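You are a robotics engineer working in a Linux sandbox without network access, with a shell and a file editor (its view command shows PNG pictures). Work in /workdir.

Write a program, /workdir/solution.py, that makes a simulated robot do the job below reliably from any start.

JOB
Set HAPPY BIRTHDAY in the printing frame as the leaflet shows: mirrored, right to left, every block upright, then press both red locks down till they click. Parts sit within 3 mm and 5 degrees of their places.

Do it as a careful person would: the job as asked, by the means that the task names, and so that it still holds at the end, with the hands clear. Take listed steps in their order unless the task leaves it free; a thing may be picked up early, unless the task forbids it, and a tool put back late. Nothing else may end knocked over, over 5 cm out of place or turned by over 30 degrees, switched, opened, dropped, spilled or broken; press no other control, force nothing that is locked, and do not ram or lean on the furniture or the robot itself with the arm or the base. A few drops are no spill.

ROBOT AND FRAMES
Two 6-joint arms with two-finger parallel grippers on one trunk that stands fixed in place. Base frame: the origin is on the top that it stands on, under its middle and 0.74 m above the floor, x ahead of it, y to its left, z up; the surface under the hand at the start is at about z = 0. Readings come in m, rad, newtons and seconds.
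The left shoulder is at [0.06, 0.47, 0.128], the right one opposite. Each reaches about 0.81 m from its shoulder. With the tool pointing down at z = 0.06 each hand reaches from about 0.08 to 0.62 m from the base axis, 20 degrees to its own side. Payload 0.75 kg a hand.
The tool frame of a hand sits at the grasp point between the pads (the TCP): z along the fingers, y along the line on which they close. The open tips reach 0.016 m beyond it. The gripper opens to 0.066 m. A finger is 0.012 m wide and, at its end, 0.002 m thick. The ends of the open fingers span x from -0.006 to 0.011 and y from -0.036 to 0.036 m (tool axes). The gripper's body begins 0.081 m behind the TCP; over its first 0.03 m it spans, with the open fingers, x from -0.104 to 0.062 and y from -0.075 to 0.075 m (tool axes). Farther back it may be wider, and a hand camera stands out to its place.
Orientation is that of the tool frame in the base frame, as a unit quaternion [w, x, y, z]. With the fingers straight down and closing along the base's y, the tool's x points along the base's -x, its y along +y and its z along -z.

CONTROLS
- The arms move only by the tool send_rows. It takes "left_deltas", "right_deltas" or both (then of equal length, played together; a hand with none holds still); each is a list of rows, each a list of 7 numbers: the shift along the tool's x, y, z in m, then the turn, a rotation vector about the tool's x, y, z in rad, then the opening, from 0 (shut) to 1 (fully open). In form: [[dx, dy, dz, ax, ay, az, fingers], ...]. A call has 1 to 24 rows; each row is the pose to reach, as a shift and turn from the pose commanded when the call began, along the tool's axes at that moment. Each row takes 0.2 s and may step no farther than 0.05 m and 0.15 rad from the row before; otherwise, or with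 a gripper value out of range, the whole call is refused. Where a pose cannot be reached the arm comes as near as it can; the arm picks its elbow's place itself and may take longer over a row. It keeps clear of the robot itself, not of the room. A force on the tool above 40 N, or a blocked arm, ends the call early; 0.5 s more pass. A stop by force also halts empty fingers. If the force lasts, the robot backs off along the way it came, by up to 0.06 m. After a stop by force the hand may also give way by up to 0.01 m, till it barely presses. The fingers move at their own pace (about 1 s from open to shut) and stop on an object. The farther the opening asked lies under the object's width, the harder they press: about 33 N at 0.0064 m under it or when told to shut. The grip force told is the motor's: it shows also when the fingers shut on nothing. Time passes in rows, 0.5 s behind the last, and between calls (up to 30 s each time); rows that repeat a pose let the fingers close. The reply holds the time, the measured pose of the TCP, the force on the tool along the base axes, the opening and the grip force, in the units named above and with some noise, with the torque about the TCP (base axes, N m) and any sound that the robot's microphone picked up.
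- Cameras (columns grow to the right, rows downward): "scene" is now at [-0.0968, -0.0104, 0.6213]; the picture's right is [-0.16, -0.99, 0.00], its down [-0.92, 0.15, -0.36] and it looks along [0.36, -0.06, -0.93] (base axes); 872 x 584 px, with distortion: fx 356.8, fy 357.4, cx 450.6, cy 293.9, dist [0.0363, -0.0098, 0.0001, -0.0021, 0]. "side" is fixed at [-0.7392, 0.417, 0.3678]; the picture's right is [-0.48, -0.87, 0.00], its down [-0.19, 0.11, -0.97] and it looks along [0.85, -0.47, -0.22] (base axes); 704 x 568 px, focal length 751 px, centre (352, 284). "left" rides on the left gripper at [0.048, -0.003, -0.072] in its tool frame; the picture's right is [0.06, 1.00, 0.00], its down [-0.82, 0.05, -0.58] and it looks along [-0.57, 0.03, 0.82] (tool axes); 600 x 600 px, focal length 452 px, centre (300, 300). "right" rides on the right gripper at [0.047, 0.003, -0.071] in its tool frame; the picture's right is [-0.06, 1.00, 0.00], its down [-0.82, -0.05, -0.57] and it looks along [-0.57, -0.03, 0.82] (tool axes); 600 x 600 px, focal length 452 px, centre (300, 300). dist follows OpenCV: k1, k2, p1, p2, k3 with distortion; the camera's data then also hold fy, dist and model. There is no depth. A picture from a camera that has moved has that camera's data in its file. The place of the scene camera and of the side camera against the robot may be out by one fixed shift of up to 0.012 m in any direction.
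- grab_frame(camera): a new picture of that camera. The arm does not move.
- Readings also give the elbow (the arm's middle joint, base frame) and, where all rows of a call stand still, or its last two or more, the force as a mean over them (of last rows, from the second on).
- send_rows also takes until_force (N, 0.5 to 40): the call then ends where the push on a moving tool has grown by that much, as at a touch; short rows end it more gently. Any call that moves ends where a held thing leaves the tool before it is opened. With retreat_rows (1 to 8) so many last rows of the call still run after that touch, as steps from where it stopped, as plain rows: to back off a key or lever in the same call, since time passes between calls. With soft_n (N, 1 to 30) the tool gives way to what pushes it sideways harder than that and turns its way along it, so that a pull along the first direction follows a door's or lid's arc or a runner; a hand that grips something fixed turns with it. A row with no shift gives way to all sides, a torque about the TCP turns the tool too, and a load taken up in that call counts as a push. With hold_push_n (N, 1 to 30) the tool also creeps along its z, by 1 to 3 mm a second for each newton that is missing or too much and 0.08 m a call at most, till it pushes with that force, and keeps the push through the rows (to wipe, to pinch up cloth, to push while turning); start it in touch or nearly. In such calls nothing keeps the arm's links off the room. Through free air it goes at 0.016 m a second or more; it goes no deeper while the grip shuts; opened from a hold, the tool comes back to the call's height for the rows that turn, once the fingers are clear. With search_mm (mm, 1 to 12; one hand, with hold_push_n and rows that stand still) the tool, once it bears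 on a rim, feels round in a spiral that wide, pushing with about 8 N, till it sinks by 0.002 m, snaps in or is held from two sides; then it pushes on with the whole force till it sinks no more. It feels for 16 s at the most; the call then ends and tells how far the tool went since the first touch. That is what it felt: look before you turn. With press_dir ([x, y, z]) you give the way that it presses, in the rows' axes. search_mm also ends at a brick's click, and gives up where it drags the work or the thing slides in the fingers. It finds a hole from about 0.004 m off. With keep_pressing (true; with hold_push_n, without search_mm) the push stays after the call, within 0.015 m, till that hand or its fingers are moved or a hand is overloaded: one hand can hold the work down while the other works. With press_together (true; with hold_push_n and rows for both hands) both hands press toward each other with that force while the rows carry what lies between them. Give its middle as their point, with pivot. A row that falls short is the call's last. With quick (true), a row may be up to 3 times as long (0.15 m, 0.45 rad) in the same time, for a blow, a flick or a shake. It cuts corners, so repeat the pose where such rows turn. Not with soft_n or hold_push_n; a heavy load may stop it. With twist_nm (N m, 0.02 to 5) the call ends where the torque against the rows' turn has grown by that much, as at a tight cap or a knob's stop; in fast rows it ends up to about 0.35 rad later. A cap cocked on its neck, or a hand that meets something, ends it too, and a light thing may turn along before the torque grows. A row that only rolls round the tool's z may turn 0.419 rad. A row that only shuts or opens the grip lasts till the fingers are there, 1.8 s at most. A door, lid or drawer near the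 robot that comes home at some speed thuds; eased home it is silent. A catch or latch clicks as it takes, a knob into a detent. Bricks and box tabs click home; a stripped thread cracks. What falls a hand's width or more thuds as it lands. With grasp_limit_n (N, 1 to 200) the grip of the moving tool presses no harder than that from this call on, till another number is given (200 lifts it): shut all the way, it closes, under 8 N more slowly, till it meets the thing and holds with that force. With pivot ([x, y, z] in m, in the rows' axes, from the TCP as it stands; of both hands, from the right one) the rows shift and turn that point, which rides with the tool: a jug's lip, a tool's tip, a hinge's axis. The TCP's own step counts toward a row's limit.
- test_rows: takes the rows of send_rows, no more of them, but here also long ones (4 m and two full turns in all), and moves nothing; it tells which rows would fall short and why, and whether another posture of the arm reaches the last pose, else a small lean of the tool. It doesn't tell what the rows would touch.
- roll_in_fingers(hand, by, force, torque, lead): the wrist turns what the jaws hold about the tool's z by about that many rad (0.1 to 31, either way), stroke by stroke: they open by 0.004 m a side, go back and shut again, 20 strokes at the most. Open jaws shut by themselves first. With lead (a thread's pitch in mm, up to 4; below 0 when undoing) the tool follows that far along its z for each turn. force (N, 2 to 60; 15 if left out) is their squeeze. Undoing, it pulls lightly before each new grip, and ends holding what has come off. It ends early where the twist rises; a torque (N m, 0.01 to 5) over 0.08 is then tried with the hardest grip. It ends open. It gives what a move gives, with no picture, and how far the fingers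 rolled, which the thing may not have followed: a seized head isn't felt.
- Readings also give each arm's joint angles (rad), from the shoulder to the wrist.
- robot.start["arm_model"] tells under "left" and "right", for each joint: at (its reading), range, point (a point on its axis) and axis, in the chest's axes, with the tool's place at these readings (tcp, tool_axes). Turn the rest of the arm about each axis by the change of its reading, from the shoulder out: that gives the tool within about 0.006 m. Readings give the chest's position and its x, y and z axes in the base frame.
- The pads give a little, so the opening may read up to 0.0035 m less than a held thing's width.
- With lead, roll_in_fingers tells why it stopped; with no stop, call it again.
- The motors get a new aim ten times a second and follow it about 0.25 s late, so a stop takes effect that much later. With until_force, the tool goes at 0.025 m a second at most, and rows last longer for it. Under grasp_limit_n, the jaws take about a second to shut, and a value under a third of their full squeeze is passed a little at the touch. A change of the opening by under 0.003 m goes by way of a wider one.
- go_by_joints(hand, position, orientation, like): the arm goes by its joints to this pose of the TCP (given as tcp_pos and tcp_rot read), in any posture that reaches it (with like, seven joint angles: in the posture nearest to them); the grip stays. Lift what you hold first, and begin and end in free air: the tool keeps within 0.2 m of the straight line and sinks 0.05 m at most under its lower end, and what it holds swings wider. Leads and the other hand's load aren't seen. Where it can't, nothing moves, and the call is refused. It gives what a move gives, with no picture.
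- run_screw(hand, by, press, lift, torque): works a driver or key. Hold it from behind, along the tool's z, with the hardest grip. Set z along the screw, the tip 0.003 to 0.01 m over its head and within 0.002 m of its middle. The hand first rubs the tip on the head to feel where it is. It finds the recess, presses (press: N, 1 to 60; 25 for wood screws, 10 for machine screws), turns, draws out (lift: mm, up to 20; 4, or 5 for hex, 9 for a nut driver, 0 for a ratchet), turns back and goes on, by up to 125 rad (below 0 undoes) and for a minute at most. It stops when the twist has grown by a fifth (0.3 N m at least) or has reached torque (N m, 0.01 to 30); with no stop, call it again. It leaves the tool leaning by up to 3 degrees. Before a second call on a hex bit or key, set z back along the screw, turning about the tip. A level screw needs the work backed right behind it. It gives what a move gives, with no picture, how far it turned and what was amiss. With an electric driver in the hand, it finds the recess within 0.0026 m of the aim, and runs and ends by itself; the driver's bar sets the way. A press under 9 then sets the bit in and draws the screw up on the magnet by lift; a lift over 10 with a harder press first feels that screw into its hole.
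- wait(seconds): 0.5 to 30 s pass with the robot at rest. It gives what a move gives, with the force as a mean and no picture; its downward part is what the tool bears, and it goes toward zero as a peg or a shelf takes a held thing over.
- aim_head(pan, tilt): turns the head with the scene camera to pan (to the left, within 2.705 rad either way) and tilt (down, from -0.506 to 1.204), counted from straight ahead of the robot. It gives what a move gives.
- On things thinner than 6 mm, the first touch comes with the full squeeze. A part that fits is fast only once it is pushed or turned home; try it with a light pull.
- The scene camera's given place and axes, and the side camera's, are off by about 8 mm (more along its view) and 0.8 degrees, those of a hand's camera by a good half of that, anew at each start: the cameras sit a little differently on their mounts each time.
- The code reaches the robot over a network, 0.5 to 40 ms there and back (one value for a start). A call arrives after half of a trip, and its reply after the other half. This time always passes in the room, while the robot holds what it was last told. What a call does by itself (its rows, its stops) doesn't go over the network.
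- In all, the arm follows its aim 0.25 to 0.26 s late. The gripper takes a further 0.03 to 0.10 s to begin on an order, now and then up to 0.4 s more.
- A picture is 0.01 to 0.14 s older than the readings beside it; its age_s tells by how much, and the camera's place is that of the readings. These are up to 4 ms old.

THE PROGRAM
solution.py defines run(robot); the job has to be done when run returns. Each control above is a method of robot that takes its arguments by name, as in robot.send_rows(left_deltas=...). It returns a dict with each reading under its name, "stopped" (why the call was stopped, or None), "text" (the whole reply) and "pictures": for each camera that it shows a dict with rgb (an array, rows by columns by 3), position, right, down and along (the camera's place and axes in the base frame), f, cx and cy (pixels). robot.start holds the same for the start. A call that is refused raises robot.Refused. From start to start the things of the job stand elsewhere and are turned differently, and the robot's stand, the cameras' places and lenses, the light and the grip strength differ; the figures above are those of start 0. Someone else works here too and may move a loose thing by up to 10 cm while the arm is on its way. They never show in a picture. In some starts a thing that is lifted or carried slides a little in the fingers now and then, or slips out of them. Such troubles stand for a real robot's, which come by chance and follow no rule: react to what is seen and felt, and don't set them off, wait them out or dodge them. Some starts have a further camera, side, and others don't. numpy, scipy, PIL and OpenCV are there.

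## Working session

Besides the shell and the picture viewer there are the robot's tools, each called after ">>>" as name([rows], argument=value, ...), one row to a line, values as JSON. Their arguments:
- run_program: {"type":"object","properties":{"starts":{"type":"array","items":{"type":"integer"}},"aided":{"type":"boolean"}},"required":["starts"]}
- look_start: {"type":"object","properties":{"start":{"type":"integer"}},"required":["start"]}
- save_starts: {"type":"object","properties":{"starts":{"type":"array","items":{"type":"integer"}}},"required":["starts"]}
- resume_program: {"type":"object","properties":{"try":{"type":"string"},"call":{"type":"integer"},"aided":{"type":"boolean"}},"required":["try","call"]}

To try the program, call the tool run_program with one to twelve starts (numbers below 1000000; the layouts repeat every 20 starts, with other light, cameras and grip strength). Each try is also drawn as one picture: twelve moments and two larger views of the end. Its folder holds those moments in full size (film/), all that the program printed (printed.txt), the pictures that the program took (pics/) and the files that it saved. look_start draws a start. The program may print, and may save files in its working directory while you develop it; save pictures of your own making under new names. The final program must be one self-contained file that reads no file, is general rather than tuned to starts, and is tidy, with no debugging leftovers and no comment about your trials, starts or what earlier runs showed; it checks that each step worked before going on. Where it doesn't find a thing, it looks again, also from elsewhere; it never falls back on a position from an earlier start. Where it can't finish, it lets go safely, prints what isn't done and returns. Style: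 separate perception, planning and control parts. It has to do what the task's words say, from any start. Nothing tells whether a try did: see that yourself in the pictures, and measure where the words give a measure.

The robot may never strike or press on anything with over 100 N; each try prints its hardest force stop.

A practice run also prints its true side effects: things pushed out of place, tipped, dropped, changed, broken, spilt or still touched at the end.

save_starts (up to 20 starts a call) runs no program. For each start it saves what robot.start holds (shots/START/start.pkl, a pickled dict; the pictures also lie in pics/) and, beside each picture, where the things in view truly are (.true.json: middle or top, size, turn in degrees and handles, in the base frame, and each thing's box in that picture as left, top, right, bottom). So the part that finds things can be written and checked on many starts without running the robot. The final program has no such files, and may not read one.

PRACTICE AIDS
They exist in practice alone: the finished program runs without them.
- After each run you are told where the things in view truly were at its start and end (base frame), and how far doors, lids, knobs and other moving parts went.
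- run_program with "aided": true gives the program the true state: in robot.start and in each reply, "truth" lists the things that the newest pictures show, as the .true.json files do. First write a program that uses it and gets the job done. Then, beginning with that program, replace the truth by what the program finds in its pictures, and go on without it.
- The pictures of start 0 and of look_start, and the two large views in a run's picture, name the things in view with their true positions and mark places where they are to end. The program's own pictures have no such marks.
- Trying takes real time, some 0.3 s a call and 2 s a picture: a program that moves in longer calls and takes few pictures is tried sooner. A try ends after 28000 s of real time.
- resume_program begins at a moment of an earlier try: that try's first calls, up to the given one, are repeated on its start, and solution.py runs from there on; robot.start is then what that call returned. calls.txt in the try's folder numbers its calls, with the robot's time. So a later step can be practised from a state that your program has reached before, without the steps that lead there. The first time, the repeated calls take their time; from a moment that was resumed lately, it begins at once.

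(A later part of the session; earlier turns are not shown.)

```bash
cd /workdir && cat parts/c_view.py parts/d_things.py
```

```text
# ======================================================================================================
# Perception: pictures and the fitting of edge models
# ======================================================================================================

# The measures of a pixel. BARE is low on the ink of a glyph, and PAINT is high on a lock.
LIGHT, WOOD, YELLOW, RED, BARE, PAINT = range(6)
LEAST_CONTRAST = vec(0.015, 0.012, 0.015, 0.025, 0.012, 0.012)


def blur(image, sigma):
    return cv2.GaussianBlur(image, (0, 0), sigma)


def camera_pose(picture):
    axes = np.array([picture["right"], picture["down"], picture["along"]]).T
    return Pose(Rotation.from_matrix(axes).as_matrix(), 1000 * np.array(picture["position"]))


def measures_of(rgb):
    """Log brightness, three colour measures that shadows leave unchanged, and two for exact edges."""
    r, g, b = cv2.split(rgb)
    total = r + g + b + 15
    near, wide = blur(total, 2), blur(total, 10)
    return [np.log(total), (r - b) / near, (g - b) / near, (r - g) / near, (2 * r - 1.7 * b) / wide,
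            (r - 1.3 * g) / wide]


class View:
    """A picture, balanced so that the table is grey, with the pose of its camera."""

    def __init__(self, picture, pose=None, white=(1.0, 1.0, 1.0)):
        self.rgb = picture["rgb"].astype(np.float32) / np.float32(white)
        self.features = measures_of(self.rgb)
        self.warmth = blur(self.rgb[..., 0] - self.rgb[..., 2], 0.6)
        self.pose = camera_pose(picture) if pose is None else pose
        self.focal = vec(picture["f"], picture.get("fy", picture["f"]))
        self.centre = vec(picture["cx"], picture["cy"]) - 0.5
        self.distortion = picture.get("dist")
        self.hidden = np.zeros(self.rgb.shape[:2], np.uint8)

    def project(self, points):
        local = self.pose.inv(points)
        flat = local[..., :2] / np.maximum(local[..., 2:], 1.0)
        if self.distortion is not None:
            k1, k2, p1, p2, k3 = self.distortion
            x, y = flat[..., 0], flat[..., 1]
            r2 = np.minimum(x * x + y * y, 3.0)
            gain = 1 + k1 * r2 + k2 * r2 ** 2 + k3 * r2 ** 3
            flat = np.stack([x * gain + 2 * p1 * x * y + p2 * (r2 + 2 * x * x),
                             y * gain + 2 * p2 * x * y + p1 * (r2 + 2 * y * y)], -1)
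        return flat * self.focal + self.centre

    def shows(self, pixels, margin=4):
        size = vec(*self.hidden.shape[::-1])
        inside = ((pixels >= margin) & (pixels < size - margin - 1)).all(-1)
        cols, rows = np.moveaxis(np.clip(pixels, 0, size - 1).astype(int), -1, 0)
        return inside & (self.hidden[rows, cols] == 0)

    def covered_by(self, solids, grow=0):
        """The pixels that some convex solids cover."""
        covered = np.zeros_like(self.hidden)
        for corners in solids:
            hull = cv2.convexHull(np.clip(self.project(corners), -5000, 5000).astype(np.int32))
            cv2.fillConvexPoly(covered, hull, 1)
            cv2.polylines(covered, [hull], True, 1, 2 * grow + 1)
        return covered

    def behind(self, solids, grow=4, only=False):
        """The same view, in which some convex solids hide what they cover: they too, or they only."""
        view = copy.copy(self)
        view.hidden = self.covered_by(solids, grow) | (0 if only else self.hidden)
        return view

    def sample(self, image, points):
        """Values of an image at a 2-D array of world points, and which of them are in sight."""
        pixels = np.clip(self.project(points), -5000, 5000).astype(np.float32)
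        values = cv2.remap(image, pixels, None, cv2.INTER_LINEAR, borderMode=cv2.BORDER_REPLICATE)
        return values, self.shows(pixels, margin=0)


class Edges:
    """Points on the edges of a model, each with the colour measure that changes across it.

    A sign of +1 says that the measure rises toward the outer side, -1 that it falls, 0 either.
    """

    def __init__(self):
        self.rows = []

    def add(self, points, along, outward, feature, sign, weight=1.0):
        points = np.atleast_2d(points)
        columns = [points, along, outward, [feature, sign, weight]]
        self.rows.append(np.hstack([np.broadcast_to(c, points.shape) for c in columns]))

    def line(self, start, end, outward, feature, sign, spacing, weight=1.0, inset=1.0):
        start, end = np.array(start, float), np.array(end, float)
        length = np.linalg.norm(end - start)
        count = max(1, round((length - 2 * inset) / spacing))
        steps = inset + (np.arange(count) + 0.5) / count * (length - 2 * inset)
        along = (end - start) / length
        self.add(start + steps[:, None] * along, along, outward, feature, sign, weight)

    @property
    def table(self):
        return np.vstack(self.rows) if self.rows else np.zeros((0, 12))


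@dataclass
class Fit:
    pose: Pose
    seen: int                # edge points in sight
    matched: int             # of those, the ones that lie on an edge of the picture
    information: np.ndarray  # about a step of the pose in its own axes

    @property
    def support(self):
        return self.matched / max(self.seen, 25)


def edge_profiles(view, table, pose, reach):
    """For the edge points in sight: their rows, pixels, normals and the contrast along those normals."""
    pixels = view.project(pose(table[:, 0:3]))
    visible = view.shows(pixels)
    table, pixels = table[visible], pixels[visible]
    along = unit(view.project(pose(table[:, 0:3] + 0.1 * table[:, 3:6])) - pixels)
    normals = np.stack([along[:, 1], -along[:, 0]], 1)
    outward = view.project(pose(table[:, 0:3] + 0.1 * table[:, 6:9])) - pixels
    normals *= np.where((outward * normals).sum(1) < 0, -1, 1)[:, None]
    offsets = np.arange(-reach - 3, reach + 3.1, 0.5)
    grid = (pixels[:, None, None] + offsets[:, None, None] * normals[:, None, None]
            + np.arange(-2, 3)[:, None] * along[:, None, None])
    values = np.zeros(grid.shape[:2])
    for feature in np.unique(table[:, 9]).astype(int):
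        own = table[:, 9] == feature
        values[own] = map_coordinates(view.features[feature], [grid[own, ..., 1], grid[own, ..., 0]],
                                      order=1, mode="nearest").mean(2) / LEAST_CONTRAST[feature]
    slope = 2 * gaussian_filter1d(values, 1.6, axis=1, order=1)[:, 5:-5]
    contrast = np.where(table[:, 10:11] == 0, abs(slope), slope * table[:, 10:11])
    return table, pixels, normals, offsets[5:-5], contrast


class EdgeMatch:
    """The edge points of a model, each paired with the best edge of a picture within some reach."""

    def __init__(self, view, table, pose, reach):
        table, pixels, normals, offsets, contrast = edge_profiles(view, table, pose, reach)
        before, here, after = contrast[:, :-2], contrast[:, 1:-1], contrast[:, 2:]
        peaks = np.where((here >= before) & (here > after) & (here > 1), here, 0)
        best = np.argmax(peaks * np.exp(-0.5 * (offsets[1:-1] / reach) ** 2), 1)
        a, b, c, peak = (x[np.arange(len(table)), best] for x in (before, here, after, peaks))
        found = offsets[1:-1][best] + 0.25 * (a - c) / np.minimum(a - 2 * b + c, -1e-9)
        self.view, self.seen, paired = view, len(table), peak > 0
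        self.points, self.normals, self.weights = table[paired, :3], normals[paired], table[paired, 11]
        self.targets = ((pixels * normals).sum(1) + found)[paired]

    def misses(self, pose):
        return (self.view.project(pose(self.points)) * self.normals).sum(1) - self.targets

    def hits(self, pose):
        distances = np.linalg.norm(pose(self.points) - self.view.pose.p, axis=1)
        return (abs(self.misses(pose)) < np.clip(0.45 * self.view.focal[0] / distances, 1.2, 2.0)).sum()


def fit_edges(views, model, guess, spread, reaches):
    """Move a model until its edges lie on those of some pictures.

    model(eye, reach) gives the edges that a camera at eye (in the model's axes) can rely on. spread
    says how far the pose may lie from the guess: a shift and a turn in the model's own axes.
    """
    def misses(trial):
        return np.concatenate([match.misses(trial) for match in matches])

    pose, prior = guess, np.diag(np.asarray(spread, float) ** -2)
    nudges = [Pose.from_step(step) for step in 1e-4 * np.eye(6)]
    for reach in reaches:
        matches = [EdgeMatch(view, model(pose.inv(view.pose.p), reach).table, pose, reach) for view in views]
        weights = np.concatenate([match.weights for match in matches])
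        for scale in np.maximum(reach * vec(0.8, 0.4, 0.25, 0.15, 0.12), 0.5):
            miss = misses(pose)
            jacobian = np.stack([(misses(pose @ nudge) - miss) * 1e4 for nudge in nudges], 1)
            weighted = jacobian.T * weights / (1 + (miss / scale) ** 2) ** 2 / max(1.0, scale) ** 2
            information = weighted @ jacobian
            pull = weighted @ miss + prior @ (guess.inv @ pose).step
            pose = pose @ Pose.from_step(-np.linalg.solve(information + prior, pull))
    return Fit(pose, sum(match.seen for match in matches), sum(match.hits(pose) for match in matches), information)

# ======================================================================================================
# Perception: fingers, frame and parts
# ======================================================================================================

WORK_AREA = ((-40.0, 360.0), (-440.0, 440.0))
MATCH_CELL, MATCH_HALF, MATCH_SHIFT = 0.8, 26, 11  # a template's cell; its half size and its shifts, in cells
MATCH_YAWS = np.arange(-180, 180, 10) * DEG


def white_of(picture):
    """The colour of the table: that of the less wood-coloured among the well lit pixels."""
    pixels = picture["rgb"][::4, ::4].reshape(-1, 3).astype(float)
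    pixels = pixels[pixels.sum(1) > 0.5 * np.percentile(pixels.sum(1), 80)]
    shares = 3 * pixels / pixels.sum(1, keepdims=True)
    warmth = shares[:, 0] - shares[:, 2]
    return np.median(shares[warmth <= np.percentile(warmth, 40)], 0)


def plan_grid(x_range, y_range, z, cell):
    """Points of a level plane, laid out as a picture from above: +x up, +y to the left."""
    x, y = np.meshgrid(np.arange(x_range[1], x_range[0] - cell / 2, -cell),
                       np.arange(y_range[1], y_range[0] - cell / 2, -cell), indexing="ij")
    return np.stack([x, y, np.full_like(x, z)], -1)


def blobs(mask, grid, least_area, most_area):
    """The points of each patch of a mask over a grid of 1 mm."""
    count, labels, stats, _ = cv2.connectedComponentsWithStats(mask.astype(np.uint8))
    return [grid[labels == k] for k in range(1, count) if least_area <= stats[k, cv2.CC_STAT_AREA] <= most_area]


def disc(radius):
    return cv2.getStructuringElement(cv2.MORPH_ELLIPSE, (2 * radius + 1, 2 * radius + 1))


# ---- fingers -----------------------------------------------------------------------------------------

def finger_solids(opening):
    """What the fingers hide from their hand's camera, as convex solids in the tool's axes."""
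    solids = []
    for side in (1, -1):
        outline = finger_outline(opening, side)
        root = [outline[1] + 2.6 * (outline[0] - outline[1]), outline[3] + 1.9 * (outline[4] - outline[3])]
        solids.append(np.vstack([outline, root, root[1] + (0, 40 * side, 0)]))
    return solids


def fit_mount(picture, mount, opening):
    """Where a hand's camera really sits on the tool, by the fingers in its picture; None if unclear."""
    def model(eye, reach):
        edges = Edges()
        for side in (1, -1):
            outline = finger_outline(opening, side)
            edges.line(outline[0], outline[1], (1, 0, 0), LIGHT, 1, 1.2)
            edges.line(outline[2], outline[3], (0, -side, 0), LIGHT, 1, 0.6)
            edges.line(outline[3], outline[4], (0, -side, 0), LIGHT, 1, 1.5)
        return edges

    fit = fit_edges([View(picture, mount)], model, Pose.at(), [4] * 3 + [0.004] * 3, (60, 40, 20, 10, 5, 3, 2))
    return fit.pose.inv @ mount if fit.support > 0.75 else None


# ---- frame -------------------------------------------------------------------------------------------

def rectangle_sides(x_range, y_range, z):
    """Start, end and outward direction of each side."""
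    (x0, x1), (y0, y1) = x_range, y_range
    return [(vec(x1, y0, z), vec(x1, y1, z), vec(1, 0, 0)), (vec(x0, y0, z), vec(x0, y1, z), vec(-1, 0, 0)),
            (vec(x0, y1, z), vec(x1, y1, z), vec(0, 1, 0)), (vec(x0, y0, z), vec(x1, y0, z), vec(0, -1, 0))]


def wall_angle(eye, start, end, facing, height):
    """The angle under which a wall below an edge appears; negative if it is turned away."""
    nearest = np.clip(eye, start, end)
    return height * ((eye - nearest) @ facing) / max(eye[2] - start[2], 1) / np.linalg.norm(eye - nearest)


def frame_model(eye, reach):
    """The coloured marks first; the grey edges, which are easily mixed up, only once the fit is close."""
    edges = Edges()
    for start, end, outward in rectangle_sides(BAR_X, (-BAR_HALF_LENGTH, BAR_HALF_LENGTH), BAR_TOP):
        edges.line(start, end, outward, YELLOW if reach > 4 else LIGHT, -1, 3 if outward[0] else 1.2, weight=2)
    around = np.array([turn(k * 30 * DEG * UP)[:, 0] for k in range(12)])
    for x in ROW_X:
        edges.add(vec(x, DOT_Y, FRAME_FLOOR) + DOT_RADIUS * around, np.cross(UP, around), around, RED, -1, 2)
    if reach > 9:
        return edges
    (x, y), (across, along) = FRAME_HALF, CHANNEL_HALF
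    for start, end, outward in rectangle_sides((-x, x), (-y, y), FRAME_TOP):
        angle = wall_angle(eye, start, end, outward, FRAME_TOP)
        if not -0.002 < angle < 0.009:
            edges.line(start, end, outward, LIGHT, 0 if angle < 0 else -1, 4)
    if reach > 4:
        return edges
    wall = (CHANNEL_RIM - FRAME_FLOOR) * UP
    for x in ROW_X:
        for start, end, outward in rectangle_sides((x - across, x + across), (-along, along), CHANNEL_RIM):
            if wall_angle(eye, start, end, -outward, wall[2]) > 0.009:
                edges.line(start, end, outward, LIGHT, 1, 4 if outward[0] else 2, weight=0.5)
                edges.line(start - wall, end - wall, outward, LIGHT, -1, 4 if outward[0] else 2, weight=0.5)
    return edges


def spot_frames(view):
    """Rough poses of the frame, from patches that look like its yellow bar; the likeliest first."""
    grid = plan_grid(*WORK_AREA, BAR_TOP, 1.0)
    yellow, in_sight = view.sample(blur(view.features[YELLOW], 1), grid)
    red, _ = view.sample(view.features[RED], grid)
    found = []
    for points in blobs((yellow > 0.15) & (yellow > 1.3 * red) & in_sight, grid, 400, 2000):
        (x, y), sides, degrees = cv2.minAreaRect(points[:, :2].astype(np.float32))
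        yaw = wrap((degrees + (90 if sides[0] > sides[1] else 0)) * DEG, np.pi)
        misfit = abs(max(sides) - 2 * BAR_HALF_LENGTH) / 20 + abs(min(sides) - np.ptp(BAR_X)) / 6
        if misfit < 2:
            found.append((misfit, Pose.at(x, y, 0, yaw) @ Pose.at(-np.mean(BAR_X))))
    return [pose for _, pose in sorted(found, key=lambda item: item[0])]


def fit_frame(view, guess, solids=(), rough=False):
    """The frame near a guess, behind some solids; None if the picture does not bear it out."""
    spread = [8, 8, 8, 0.05, 0.05, 0.05] if rough else [3, 3, 1.5, 0.008, 0.008, 0.03]
    reaches = (30, 15, 8, 6, 3, 2) if rough else (14, 8, 6, 3, 2)
    fit = fit_edges([view.behind(solids)], frame_model, guess, spread, reaches)
    note("  frame", fit.support, fit.matched, degs((guess.inv @ fit.pose).step))  # dev
    return fit if fit.support > 0.6 and fit.matched > (40 if rough else 20) else None


def find_frame(view, guesses=(), solids=()):
    """The frame, roughly where it is guessed or wherever else its bar shows; None if it isn't seen."""
    fits = (fit_frame(view, guess, solids, rough=True) for guess in [*guesses, *spot_frames(view)])
    return next((fit for fit in fits if fit), None)


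# ---- parts -------------------------------------------------------------------------------------------

def glyph_edges(kind, eye):
    """The border between the raised glyph, its flanks included, and the wood."""
    points, normals = glyph_outline(kind)
    rays = eye - points - GLYPH_TOP * UP
    facing = ((rays * normals).sum(1) > 0)[:, None]
    sweep = rays / rays[:, 2:] * (GLYPH_TOP - BODY_HEIGHT) * np.where(facing, 1, -1)
    free = ~np.any([on_glyph(kind, points + 0.8 * normals + share * sweep) for share in np.linspace(0, 1, 4)], 0)
    behind = points + 0.5 * normals + np.where(facing, 0, sweep)
    free &= (abs(behind[:, :2]) < half_size(kind)).all(1)
    points = points + np.where(facing, BODY_HEIGHT, GLYPH_TOP) * UP
    edges = Edges()
    edges.add(points[free], np.cross(UP, normals[free]), normals[free], BARE, 1)
    return edges


def body_edges(kind, eye, spacing=1.0):
    """The edges of a block's body that are turned to the eye; of a lock, which is rounded, only its outline."""
    rounding, feature, sign = (LOCK_ROUNDING, PAINT, -1) if kind == LOCK else (0.0, LIGHT, 0)
    half = vec(*half_size(kind), body_height(kind) / 2) - rounding
    middle, axes, edges = body_height(kind) / 2 * UP, np.eye(3), Edges()
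    for (i, j, k), a, b in itertools.product(((0, 1, 2), (1, 2, 0), (2, 0, 1)), (1, -1), (1, -1)):
        centre = middle + a * half[i] * axes[i] + b * half[j] * axes[j]
        ray = eye - centre
        faces_seen = sum((a * ray[i] > 0, b * ray[j] > 0))
        if faces_seen == 1 or faces_seen == 2 and kind != LOCK:
            outward = unit(ray[j] * axes[i] - ray[i] * axes[j])
            outward *= np.sign(outward @ (centre - middle))
            centre += rounding * outward
            edges.line(centre - half[k] * axes[k], centre + half[k] * axes[k], outward, feature, sign, spacing)
    return edges


def screened(points, eye, boxes):
    """Which points are hidden from the eye by boxes close to them; a box is a pose and its corners."""
    rays = points[:, None] + np.arange(0, 30, 1.5)[:, None] * unit(eye - points)[:, None]
    hidden = np.zeros(len(points), bool)
    for pose, corners in boxes:
        local = pose.inv(rays)
        hidden |= ((local > corners.min(0) - 0.5) & (local < corners.max(0) + 0.5)).all(-1).any(-1)
    return hidden


def fit_part(view, part, spread, reaches, boxes=()):
    """A part near where it is thought to be, and the share of its edges that the picture bears out."""
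    def model(eye, reach):
        edges = (glyph_edges if glyph_shows else body_edges)(part.kind, eye)
        edges.rows = [edges.table[~screened(part.pose(edges.table[:, :3]), view.pose.p, boxes)]]
        return edges

    glyph_shows = part.kind != LOCK and unit(part.pose.inv(view.pose.p) - GLYPH_TOP * UP)[2] > 0.3
    fit = fit_edges([view], model, part.pose, spread, reaches)
    return Part(part.kind, fit.pose), fit.support


def dot_solids(frame):
    """The red dots in the channels, which must not be taken for a piece of a lock."""
    return [frame(box_corners(*(vec(x, DOT_Y, FRAME_FLOOR) + k * vec(DOT_RADIUS, DOT_RADIUS, 0) for k in (-1, 1))))
            for x in ROW_X]


def fit_held(view, part, tool, frame):
    """The part in the fingers, which may have slid or swung between the pads; None if it isn't seen."""
    view = view.behind(dot_solids(frame) if part.kind == LOCK else [], only=True)
    free = abs(part.pose.R.T @ tool.R[:, 1]) < 0.5
    spread = np.r_[np.where(free, 2.0, 0.7), np.where(free, 0.02, 0.06)]
    best, support = fit_part(view, part, spread, reaches=(14, 8, 4, 2))
    if support < 0.8:
        pads = tool @ Pose.at(*(PAD_END - 4 * UP))
        for aside, down, swing in itertools.product((0, -4, 4), (0, 4, 8, -4), (0, -0.25, 0.25)):
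            slid = part.within(pads @ Pose.from_step(vec(aside, 0, down, 0, swing, 0)) @ pads.inv)
            other, its_support = fit_part(view, slid, spread * 1.5, reaches=(14, 8, 4, 2))
            if its_support > support + 0.05:
                best, support = other, its_support
    note("  held", support, degs((part.pose.inv @ best.pose).step))  # dev
    return best if support > 0.55 else None


@lru_cache
def glyph_templates(kind):
    """For each of the yaws tried: the glyph and the block's top face, seen from above."""
    half = MATCH_CELL * MATCH_HALF
    grid = plan_grid((-half, half), (-half, half), 0, MATCH_CELL)
    points = np.array([Pose.at(yaw=-yaw)(grid) for yaw in MATCH_YAWS])
    return on_glyph(kind, points), (abs(points[..., :2]) < half_size(kind)).all(-1)


def match_glyph(view, spot, kind):
    """The upright block of a kind that best matches the picture round a spot on its top, and how well."""
    half, side = MATCH_CELL * (MATCH_HALF + MATCH_SHIFT), 2 * MATCH_HALF + 1
    grid = plan_grid((-half, half), (-half, half), 0, MATCH_CELL) + spot
    wood, in_sight = view.sample(view.warmth, grid)
    windows = sliding_window_view(wood * in_sight, (side, side)).reshape(-1, side * side).T
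    ray = spot - view.pose.p
    sweep = ray[:2] / -ray[2] * (GLYPH_TOP - BODY_HEIGHT) / MATCH_CELL
    shifts = [np.round(share * sweep).astype(int) for share in (0, 0.5, 1)]
    glyphs, tops = glyph_templates(kind)
    dark = np.any([np.roll(glyphs, shift, (1, 2)) for shift in shifts], 0)
    masks = (np.roll(tops, shifts[-1], (1, 2)) | dark).reshape(len(dark), -1).astype(np.float32)
    area = masks.sum(1, keepdims=True)
    light = masks - dark.reshape(len(dark), -1)
    light = unit(light - masks * light.sum(1, keepdims=True) / area)
    variance = masks @ windows ** 2 - (masks @ windows) ** 2 / area
    scores = light @ windows / np.sqrt(np.maximum(variance, 0) + 9 * area)
    yaw, place = np.unravel_index(scores.argmax(), scores.shape)
    row, column = divmod(place, 2 * MATCH_SHIFT + 1)
    foot = grid[row + MATCH_HALF, column + MATCH_HALF] - GLYPH_TOP * UP
    return Part(kind, Pose.at(*foot, MATCH_YAWS[yaw])), scores.max()


def glyph_spots(view, z):
    """Where narrow colourless strokes lie within wood, taken to be at the height z."""
    grid = plan_grid(*WORK_AREA, z, 1.0)
    wood, in_sight = view.sample(view.warmth, grid)
    filled = cv2.morphologyEx(wood * in_sight, cv2.MORPH_CLOSE, disc(5))
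    strokes = np.clip((filled - wood) / np.maximum(filled, 25) - 0.3, 0, 0.4) * 2.5 * in_sight
    density = blur(cv2.filter2D(strokes, -1, disc(12) / disc(12).sum()), 3)
    return list(grid[(density > 0.07) & (density == cv2.dilate(density, disc(9)))])


def red_patches(view, z):
    grid = plan_grid(*WORK_AREA, z, 1.0)
    red, in_sight = view.sample(blur(view.features[RED], 0.7), grid)
    return blobs((red > 0.22) & in_sight, grid, 180, 1200)


def match_lock(view, patch, foot_z):
    """The upright lock whose outline best covers a red patch, and how well."""
    def outline(points):
        return cv2.convexHull(view.project(points).astype(np.float32))

    seen, (x, y, _) = outline(patch), patch.mean(0)
    best_score, best = -1, None
    for yaw in np.arange(-90, 90, 5) * DEG:
        lock = Part(LOCK, Pose.at(x, y, foot_z, yaw))
        drawn = outline(lock.corners)
        shared = cv2.intersectConvexConvex(seen, drawn)[0]
        score = shared / (cv2.contourArea(seen) + cv2.contourArea(drawn) - shared)
        if score > best_score:
            best_score, best = score, lock
    return best, best_score


def in_plain_sight(view, spot):
    """Whether a part with its top at this spot would be seen whole, and steeply enough to read."""
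    around = spot + box_corners((-13, -13, 0), (13, 13, 0))
    return unit(view.pose.p - spot)[2] > 0.7 and view.shows(view.project(around)).all()


def least_turned(part):
    """Of the two ways to take a part that looks the same after half a turn, the one that faces ahead."""
    if part.kind in ("H", "I", LOCK) and part.pose.R[0, 0] < 0:
        return part.body_turned(turn(np.pi * UP))
    return part


def read_block(view, spot, kinds):
    """The block under a spot and how sure that is: the best matches of the kinds are tried on the edges."""
    matches = sorted((match_glyph(view, spot, kind) for kind in kinds), key=lambda match: -match[1])
    tried = []
    for guess, score in matches[:3]:
        part, support = fit_part(view, guess, [3, 3, 5, 0.005, 0.005, 0.1], reaches=(5, 3, 2))
        tried.append((part, (2 * score + support) / 3))
    return max(tried, key=lambda match: match[1])


def read_lock(view, patch):
    guess, _ = match_lock(view, patch, TRAY_TOP)
    return fit_part(view, guess, [3, 3, 3, 0.005, 0.005, 0.2], reaches=(10, 6, 3, 2))


def find_parts(view, known=()):
    """The upright parts that are in plain sight, apart from some known ones."""
    def worth_reading(spot):
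        return in_plain_sight(view, spot) and clearance(spot, known) > 3

    found = [read_block(view, spot, STROKES) for spot in glyph_spots(view, TRAY_TOP + GLYPH_TOP) if worth_reading(spot)]
    found += [read_lock(view, patch) for patch in red_patches(view, TRAY_TOP + 10) if worth_reading(patch.mean(0))]
    note([(p.kind, round(float(s), 2), p.pose.p) for p, s in found])  # dev
    parts = []
    for part, score in sorted(found, key=lambda match: -match[1]):
        if score > 0.79 and clearance(part.middle, [*known, *parts]) > 3:
            parts.append(least_turned(part))
    return parts


def confirm(view, part, boxes=()):
    """A resting part from close by; None if it isn't where it was thought to be."""
    seen, support = fit_part(view, part, [2, 2, 2, 0.015, 0.015, 0.06], reaches=(14, 8, 4, 2), boxes=boxes)
    note("  confirm", part.kind, support, degs((part.pose.inv @ seen.pose).step))  # dev
    return seen if support > (0.5 if part.tumbled else 0.7) else None
```

```bash
cd /workdir && cat parts/d_tumbled.py parts/e_body.py parts/g_arm.py
```

```text
# ---- parts that have tumbled -------------------------------------------------------------------------

EDGE_DIRECTIONS = 12
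CUBE_TURNS = Rotation.create_group("O").as_matrix().round()
AXIS_SWAPS = [R for R in CUBE_TURNS if (R.sum(0)[:2] > 0).all()]  # the six ways to name a box's axes
HALF_TURNS = [R for R in CUBE_TURNS if R.diagonal().all()]  # after these a box looks the same
LYING = [turn(yaw * DEG * UP) @ np.roll(np.eye(3), k, 0) for k in range(3) for yaw in range(0, 180, 15)]
LEANING = [turn(vec(x, y, 0) * DEG) @ R for x, y in itertools.product(range(-45, 46, 15), repeat=2)
           if np.hypot(x, y) < 47 for R in LYING]


class EdgeMaps:
    """For each direction, how clear an edge of a part runs that way within some pixels of each pixel."""

    def __init__(self, view, kind, slack):
        feature = PAINT if kind == LOCK else LIGHT
        fine, wide = (np.dstack(np.gradient(blur(view.features[feature], sigma))) for sigma in (1.2, 3.5))
        maps = []
        for angle in np.arange(EDGE_DIRECTIONS) * np.pi / EDGE_DIRECTIONS:
            across, along = vec(np.cos(angle), -np.sin(angle)), vec(np.sin(angle), np.cos(angle))
            contrast = (abs(fine @ across) - abs(fine @ along) - 0.8 * abs(wide @ across)) / LEAST_CONTRAST[feature]
            clear = np.clip((contrast - 0.3) / 1.2, 0, 1) * (view.hidden == 0)
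            maps.append(blur(cv2.dilate(clear, disc(slack)), slack / 2))
        self.view, self.maps = view, np.array(maps)

    def scores(self, part, middles):
        """How well the edges of a part's body are borne out, with its middle moved to each of some pixels."""
        table = body_edges(part.kind, part.pose.inv(self.view.pose.p), spacing=5).table
        pixels, ahead = (self.view.project(part.pose(table[:, 0:3] + k * table[:, 3:6])) for k in (0, 1))
        directions = np.arctan2(*(ahead - pixels).T[::-1]) / np.pi * EDGE_DIRECTIONS
        cells = np.c_[np.round(directions) % EDGE_DIRECTIONS, (pixels - self.view.project(part.middle))[:, ::-1]]
        strides = np.array(self.maps.strides) // self.maps.itemsize
        places = np.round(cells).astype(int) @ strides
        return self.maps.take(places[:, None] + np.round(middles).astype(int) @ strides[:0:-1], mode="clip").mean(0)


def match_body(edge_maps, kind, middles, orientations):
    """For each orientation, the best of some places for a part's middle, and its score; the best first."""
    pixels, matches = [maps.view.project(middles) for maps in edge_maps], []
    for R in orientations:
        part = Part(kind, Pose(R, np.zeros(3))).moved_to(middles.mean(0))
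        scores = np.mean([maps.scores(part, own) for maps, own in zip(edge_maps, pixels)], 0)
        matches.append((part.moved_to(middles[scores.argmax()]), scores.max()))
    return sorted(matches, key=lambda match: -match[1])


def spot_bodies(view, kind):
    """Where something of a part's colour and size seems to lie; the likeliest spot first."""
    grid = plan_grid(*WORK_AREA, TRAY_TOP + 12, 1.5)
    colour, in_sight = view.sample(blur(view.features[RED if kind == LOCK else WOOD], 6), grid)
    points = grid[(colour > (0.2 if kind == LOCK else 0.06)) & in_sight]
    tiles, maps = points[:, :2] // 50, [EdgeMaps(view, kind, slack=2)]
    matches = [match_body(maps, kind, points[(tiles == tile).all(1)], LYING)[0] for tile in np.unique(tiles, axis=0)]
    matches.sort(key=lambda match: -match[1])
    note("  bodies", [(p.middle, s) for p, s in matches[:5]])  # dev
    return [part.middle for part, score in matches if score > 0.68 and in_plain_sight(view, part.middle)]


def ink_evidence(view, valleys, part):
    """How much of a block's picture is dark and pale where its glyph would show, less a share for doubt."""
    x, y = half_size(part.kind)
    body = view.covered_by([part.pose(box_corners((-x, -y, 0), (x, y, BODY_HEIGHT)))]) > 0
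    grid = plan_grid((-x, x), (-y, y), 0, 0.3)
    points = grid[on_glyph(part.kind, grid)] + np.linspace(BODY_HEIGHT + 0.5, GLYPH_TOP, 6)[:, None, None] * UP
    pixels = view.project(part.pose(points))
    glyph = np.zeros_like(body)
    glyph[tuple(np.round(pixels[view.shows(pixels)]).astype(int).T[::-1])] = True
    if part.pose.inv(view.pose.p)[2] < BODY_HEIGHT:
        glyph &= ~body
    if not body.any():
        return 0.0
    wood = view.features[WOOD]
    pale = np.clip(2.2 - 2 * wood[glyph] / max(np.median(wood[body]), 0.05), 0, 1)
    return (np.clip(valleys[glyph] / 0.6, 0, 1) * pale - 0.2).sum() / (body | glyph).sum()


def read_tumbled(views, kind, spot, known):
    """A part in whatever way it lies near a spot, from close pictures; None if they show only known ones.

    Its body's edges tell the pose but for half turns, and the ink tells on which side the glyph is.
    """
    def fit_body(some_views, part, spread, reaches):
        fit = fit_edges(some_views, lambda eye, _: body_edges(kind, eye), part.pose, spread, reaches)
        return Part(kind, fit.pose), fit.support

    near = np.arange(-18, 19, 2)
    middles = np.array(list(itertools.product(spot[0] + near, spot[1] + near, np.arange(7, 44, 3))))
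    middles = middles[clearance(middles, known) > 5]
    matches = match_body([EdgeMaps(view, kind, slack=3) for view in views], kind, middles, LEANING)
    valleys = [cv2.morphologyEx(blur(view.features[LIGHT], 0.7), cv2.MORPH_BLACKHAT, disc(9)) for view in views]
    readings = []
    for (guess, _), swap in itertools.product(matches[:3], AXIS_SWAPS):
        part, _ = fit_body(views, guess.body_turned(swap), [3] * 3 + [0.15] * 3, (8, 5, 3, 2))
        singly, supports = zip(*(fit_body([view], part, [1] * 3 + [0.01] * 3, (5, 3, 2)) for view in views))
        for half_turn in HALF_TURNS:
            turned = part.body_turned(half_turn)
            if kind == LOCK:
                evidence = 0.001 * turned.pose.R[2, 2]
            else:
                evidence = np.mean([ink_evidence(view, valley, seen.body_turned(half_turn))
                                    for view, valley, seen in zip(views, valleys, singly)])
            readings.append((np.mean(supports) + 8 * evidence, np.mean(supports), turned))
    _, support, part = max(readings, key=lambda reading: reading[0])
    note("  tumbled", kind, matches[0][1], support, _, part.middle, part.bottom, part.pose.tilt / DEG)  # dev
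    return replace(part, tumbled=True) if support > 0.65 and clearance(part.middle, known) > 5 else None

# ======================================================================================================
# Perception: where the hands really are
# ======================================================================================================

JOINTS = [0, 1, 3, 4, 5, 6]  # the robot lists a seventh that it doesn't have


def read_tool(reading, side):
    w, x, y, z = reading[f"{side}_tcp_rot"]
    return Pose(Rotation.from_quat([x, y, z, w]).as_matrix(), 1000 * np.array(reading[f"{side}_tcp_pos"]))


class Chain:
    """The joints of an arm as the robot describes them."""

    def __init__(self, start, side):
        model, chest = start["arm_model"][side], np.array(start["chest position"])
        self.zero = np.array(model["at"])[JOINTS]
        self.limits = np.array(model["range"])[JOINTS].T
        self.axes = unit(np.array(model["axis"])[JOINTS])
        self.points = 1000 * (np.array(model["point"])[JOINTS] + chest)
        self.tool = Pose(turn(rotvec_of(np.array(model["tool_axes"]).T)), 1000 * (np.array(model["tcp"]) + chest))

    def links(self, joints):
        """The tool's pose, and each joint's axis and a point on it."""
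        link, axes, points = Pose.at(), [], []
        for axis, point, R in zip(self.axes, self.points, turn(self.axes * (joints - self.zero)[:, None])):
            axes.append(link.R @ axis)
            points.append(link(point))
            link = link @ Pose(R, point - R @ point)
        return link @ self.tool, np.array(axes), np.array(points)

    def forward(self, joints):
        return self.links(joints)[0]

    def inverse(self, goal, joints):
        """The joint angles for a pose, in the posture nearest to the given ones."""
        for _ in range(40):
            tool, axes, points = self.links(joints)
            jacobian = np.hstack([np.cross(axes, tool.p - points), axes]).T
            step = np.linalg.lstsq(jacobian, tool.error_to(goal), rcond=None)[0]
            joints = joints + step * min(1.0, 0.4 / max(abs(step).max(), 1e-9))
            if abs(step).max() < 1e-4:
                break
        return joints


@dataclass
class Body:
    """An arm as it truly is: its joints are off their readings, and its camera off its mount."""
    chain: Chain
    mount: Pose
    offsets: np.ndarray = field(default_factory=lambda: np.zeros(6))
    flange: Pose = Pose.at()

    def tool(self, joints):
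        return self.chain.forward(joints + self.offsets) @ self.flange

    def joints_for(self, tool, near):
        """The joint readings at which the tool is at a pose; None if that is out of reach."""
        joints = self.chain.inverse(tool @ self.flange.inv, near + self.offsets) - self.offsets
        low, high = self.chain.limits
        there = abs(self.tool(joints).error_to(tool)).max() < 0.01
        return joints if there and (low + 0.03 < joints).all() and (joints < high - 0.03).all() else None


def calibrate(body, sightings):
    """The body and the frame's pose that explain some sightings of the frame, and the worst misfit.

    A sighting holds the joint readings, the frame's pose as the camera saw it and that fit's information.
    """
    spread = np.r_[0.008, 0.02, 0.02, [0.04] * 3, [0.7] * 3, [0.002] * 3, 100, 100, 1]
    noise = np.diag(np.r_[[0.12] * 3, [0.0008] * 3] ** 2)
    weights = [np.linalg.cholesky(np.linalg.inv(np.linalg.inv(information + 1e-3 * np.eye(6)) + noise)).T
               for _, _, information in sightings]
    first = body.tool(sightings[0][0]) @ body.mount @ sightings[0][1]

    def unpack(x):
        frame = Pose.at(first.p[0] + x[12], first.p[1] + x[13], 0, first.yaw + x[14])
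        return replace(body, offsets=x[:6], flange=Pose.from_step(x[6:12])), frame

    def misfits(x):
        trial, frame = unpack(x)
        return np.array([(frame.inv @ trial.tool(joints) @ trial.mount @ seen).step for joints, seen, _ in sightings])

    def residuals(x):
        return np.concatenate([w @ miss for w, miss in zip(weights, misfits(x))] + [x / spread])

    best = least_squares(residuals, np.zeros(15), x_scale=spread).x
    return *unpack(best), np.linalg.norm(misfits(best)[:, :3], axis=1).max()

# ======================================================================================================
# Control
# ======================================================================================================

TRAVEL, GENTLE, CREEP = 30.0, 12.0, 4.0  # the longest step of a row
MOST_ROWS, LONGEST_ROW, WIDEST_ROW = 24, 47.0, 0.14
GRIP_FORCE = 25.0

# A joint comes to rest off its command: it sags under the weight beyond it, and stiction holds it back.
WEIGHTS = vec(0.46, 0.72, 0.28)  # the shares that act at the elbow, the wrist and the TCP
SOFTNESS = vec(0, 3.5, 3.3, 18.8, 14.3, 0) * 1e-5  # radians of sag to a millimetre of lever
STICTION = vec(5.1, 2.3, 3.5, 1.7, 1.8, 5.0) / 1000
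STICTION_BY_SAG = vec(0, 0.53, 0.53, 0.15, 0.15, 0)
NEGLIGIBLE = vec(0.7, 0.8, 0.8, 2, 2, 4) / 1000  # a joint isn't driven for less


class Setback(Exception):
    """A step didn't work; the text says what was found."""


def lead(chain, joints, directions):
    """The pose to command so that the joints, each driven in its direction or not at all, end as given."""
    tool, axes, points = chain.links(joints)
    levers = np.array([-np.cross(axes, mass - points)[:, 2] for mass in (points[2], points[4], tool.p)])
    levers[0, 2:] = levers[1, 3:] = 0
    sag = SOFTNESS * (WEIGHTS @ levers)
    return chain.forward(joints - sag + directions * (STICTION + STICTION_BY_SAG * abs(sag)))


def in_short_steps(start, poses):
    """The poses, with more put between them where a row would step too far."""
    rows = []
    for before, pose in zip([start] + poses, poses):
        error = before.error_to(pose)
        count = int(max(np.linalg.norm(error[:3]) / LONGEST_ROW, np.linalg.norm(error[3:]) / WIDEST_ROW)) + 1
        rows += [before.toward(pose, k / count) for k in range(1, count)] + [pose]
    return rows


class Arm:
    """One arm with its gripper and camera. Poses are those of the true tool, as far as that is known."""

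    def __init__(self, robot, side):
        self.robot, self.side, self.sign = robot, side, 1 if side == "left" else -1
        self.heading = self.sign * 90 * DEG  # the way that the camera stands out when this arm works
        self.chain = Chain(robot.start, side)
        self.body = Body(self.chain, read_tool(robot.start, side).inv @ camera_pose(robot.start["pictures"][side]))
        self.white = None
        self.joints, self.clicks = self.chain.zero, 0
        self.frame = None  # as this arm sees it: the two arms disagree by some millimetres
        self.load = None  # the part in the fingers, in the tool's axes
        self.take_reading(robot.start)
        self.commanded = lead(self.chain, self.joints, 0)
        self.opening = FULL_OPENING

    @property
    def tool(self):
        return self.body.tool(self.joints)

    def reaches(self, tool):
        joints = self.chain.zero
        for share in (0.25, 0.5, 0.75, 1.0):
            if joints is not None:
                joints = self.body.joints_for(rest_pose(self.sign).toward(tool, share), joints)
        return joints is not None

    def take_reading(self, reading):
        self.reading = reading
        self.width = 1000 * reading[f"{self.side}_gripper_width"]
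        self.joints = self.chain.inverse(read_tool(reading, self.side), self.joints)
        self.clicks += any(sound in str(reading.get("heard")) for sound in ("click", "snap"))
        if reading.get("heard"): note("HEARD", reading["heard"])  # dev

    def call(self, control, **arguments):
        try:
            self.take_reading(getattr(self.robot, control)(**arguments))
        except self.robot.Refused as refusal:
            raise Setback(f"the robot refused a move: {refusal}") from None

    def snap(self):
        picture = self.robot.grab_frame(camera=self.side)["pictures"][self.side]
        if self.white is None:
            self.white = white_of(picture)
        return picture

    def view_of(self, picture):
        fingers = [self.tool(solid) for solid in finger_solids(self.width)]
        return View(picture, self.tool @ self.body.mount, self.white).behind(fingers, grow=6)

    def look(self):
        return self.view_of(self.snap())

    def send(self, poses, **options):
        """Command some poses, one a row."""
        poses = in_short_steps(self.commanded, poses)
        for first in range(0, len(poses), MOST_ROWS):
            batch = poses[first:first + MOST_ROWS]
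            steps = [(self.commanded.inv @ pose).step for pose in batch]
            rows = np.array([[*step[:3] / 1000, *step[3:], self.opening / FULL_OPENING] for step in steps])
            self.call("send_rows", **{f"{self.side}_deltas": rows.tolist()}, **options)
            self.commanded = lead(self.chain, self.joints, 0) if self.reading["stopped"] else batch[-1]
            if self.reading["stopped"]: note("STOPPED", self.reading["stopped"], self.width, self.tool.p)  # dev
            if self.load and self.width < 8:
                raise Setback(f"the {self.load.kind} has slipped out of the fingers")
            if self.reading["stopped"]:
                raise Setback(self.reading["stopped"])

    def move(self, *goals, pace=TRAVEL, give=8.0):
        """Go through some poses in straight lines, and see that the last is reached within some give."""
        start, joints, poses = self.tool, self.joints, []
        before = joints  # dev
        for goal in goals:
            error = start.error_to(goal)
            length = max(np.linalg.norm(error[:3]), 300 * np.linalg.norm(error[3:]))
            shares = np.sin(np.linspace(0, np.pi / 2, int(np.pi / 2 * length / pace) + 2)) ** 2
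            for share, stride in zip(shares[1:], np.diff(shares)):
                previous, joints = joints, self.body.joints_for(start.toward(goal, share), joints)
                if joints is None:
                    raise Setback(f"a pose is out of the {self.side} arm's reach")
                directions = np.sign(joints - previous) * (abs(joints - previous) > stride * NEGLIGIBLE)
                poses.append(lead(self.chain, joints, directions))
            start = goal
        self.send(poses + poses[-1:])
        TRACE.append(dict(side=self.side, before=before, want=joints, got=self.joints, directions=directions, touching=False, pace=pace, error=(goal.inv @ self.tool).step, force=self.reading[self.side + "_force"], goal=goal.p, call=self.robot.count))  # dev
        if np.linalg.norm(self.tool.p - start.p) > give:
            raise Setback(f"something holds the {self.side} arm back")

    def settle(self, goal, tolerance, tries=8):
        """Nudge the hand till it is at the goal, within a shift and a turn about each of the tool's axes.

        Only what is too far off is put right, so that the other joints rest. Where a nudge falls short,
        the next one aims beyond the goal.
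        """
        tolerance, beyond = np.array(tolerance) * vec(1, 1, 1, DEG, DEG, DEG), np.zeros(6)
        miss = (goal.inv @ self.tool).step
        count = self.robot.count  # dev
        for _ in range(tries):
            off = abs(miss) > tolerance
            if not off.any():
                break
            self.move(goal @ Pose.from_step(np.where(off, beyond, miss)), pace=CREEP)
            before, miss = miss, (goal.inv @ self.tool).step
            beyond = np.where(off & (before * miss > 0), np.clip(beyond - 0.6 * miss, -3 * tolerance, 3 * tolerance), 0)
        note("  settled", self.robot.count - count, degs(miss))  # dev
        if (abs(miss) > 3 * tolerance).any():
            raise Setback(f"the {self.side} hand doesn't come to its place")

    def rise_to(self, z):
        """A pose straight above the tool, with the fingers' ends at some height at least."""
        return self.tool.shifted(UP * max(0.0, z - self.tool(PAD_END)[2]))

    def travel(self, goal, opening=FULL_OPENING):
        """Take the empty hand somewhere, over all that stands on the table."""
        if self.tool(PAD_END)[2] < 45:
            self.move(self.rise_to(58), pace=GENTLE)
        self.opening = opening
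        self.move(goal)

    def restate_command(self):
        """Tell the robot the commanded pose anew. Rows count from it, and a stop leaves it unknown."""
        x, y, z, w = Rotation.from_matrix(self.commanded.R).as_quat().tolist()
        self.call("go_by_joints", hand=self.side, position=(self.commanded.p / 1000).tolist(),
                  orientation=[w, x, y, z], like=self.reading[f"{self.side}_joint angles"])

    def park(self):
        self.travel(rest_pose(self.sign))
        self.restate_command()

    def grip(self):
        self.opening = 0.0
        self.send([self.commanded], grasp_limit_n=GRIP_FORCE)

    def let_go(self, opening):
        self.opening, self.load = opening, None
        self.send([self.commanded])
```

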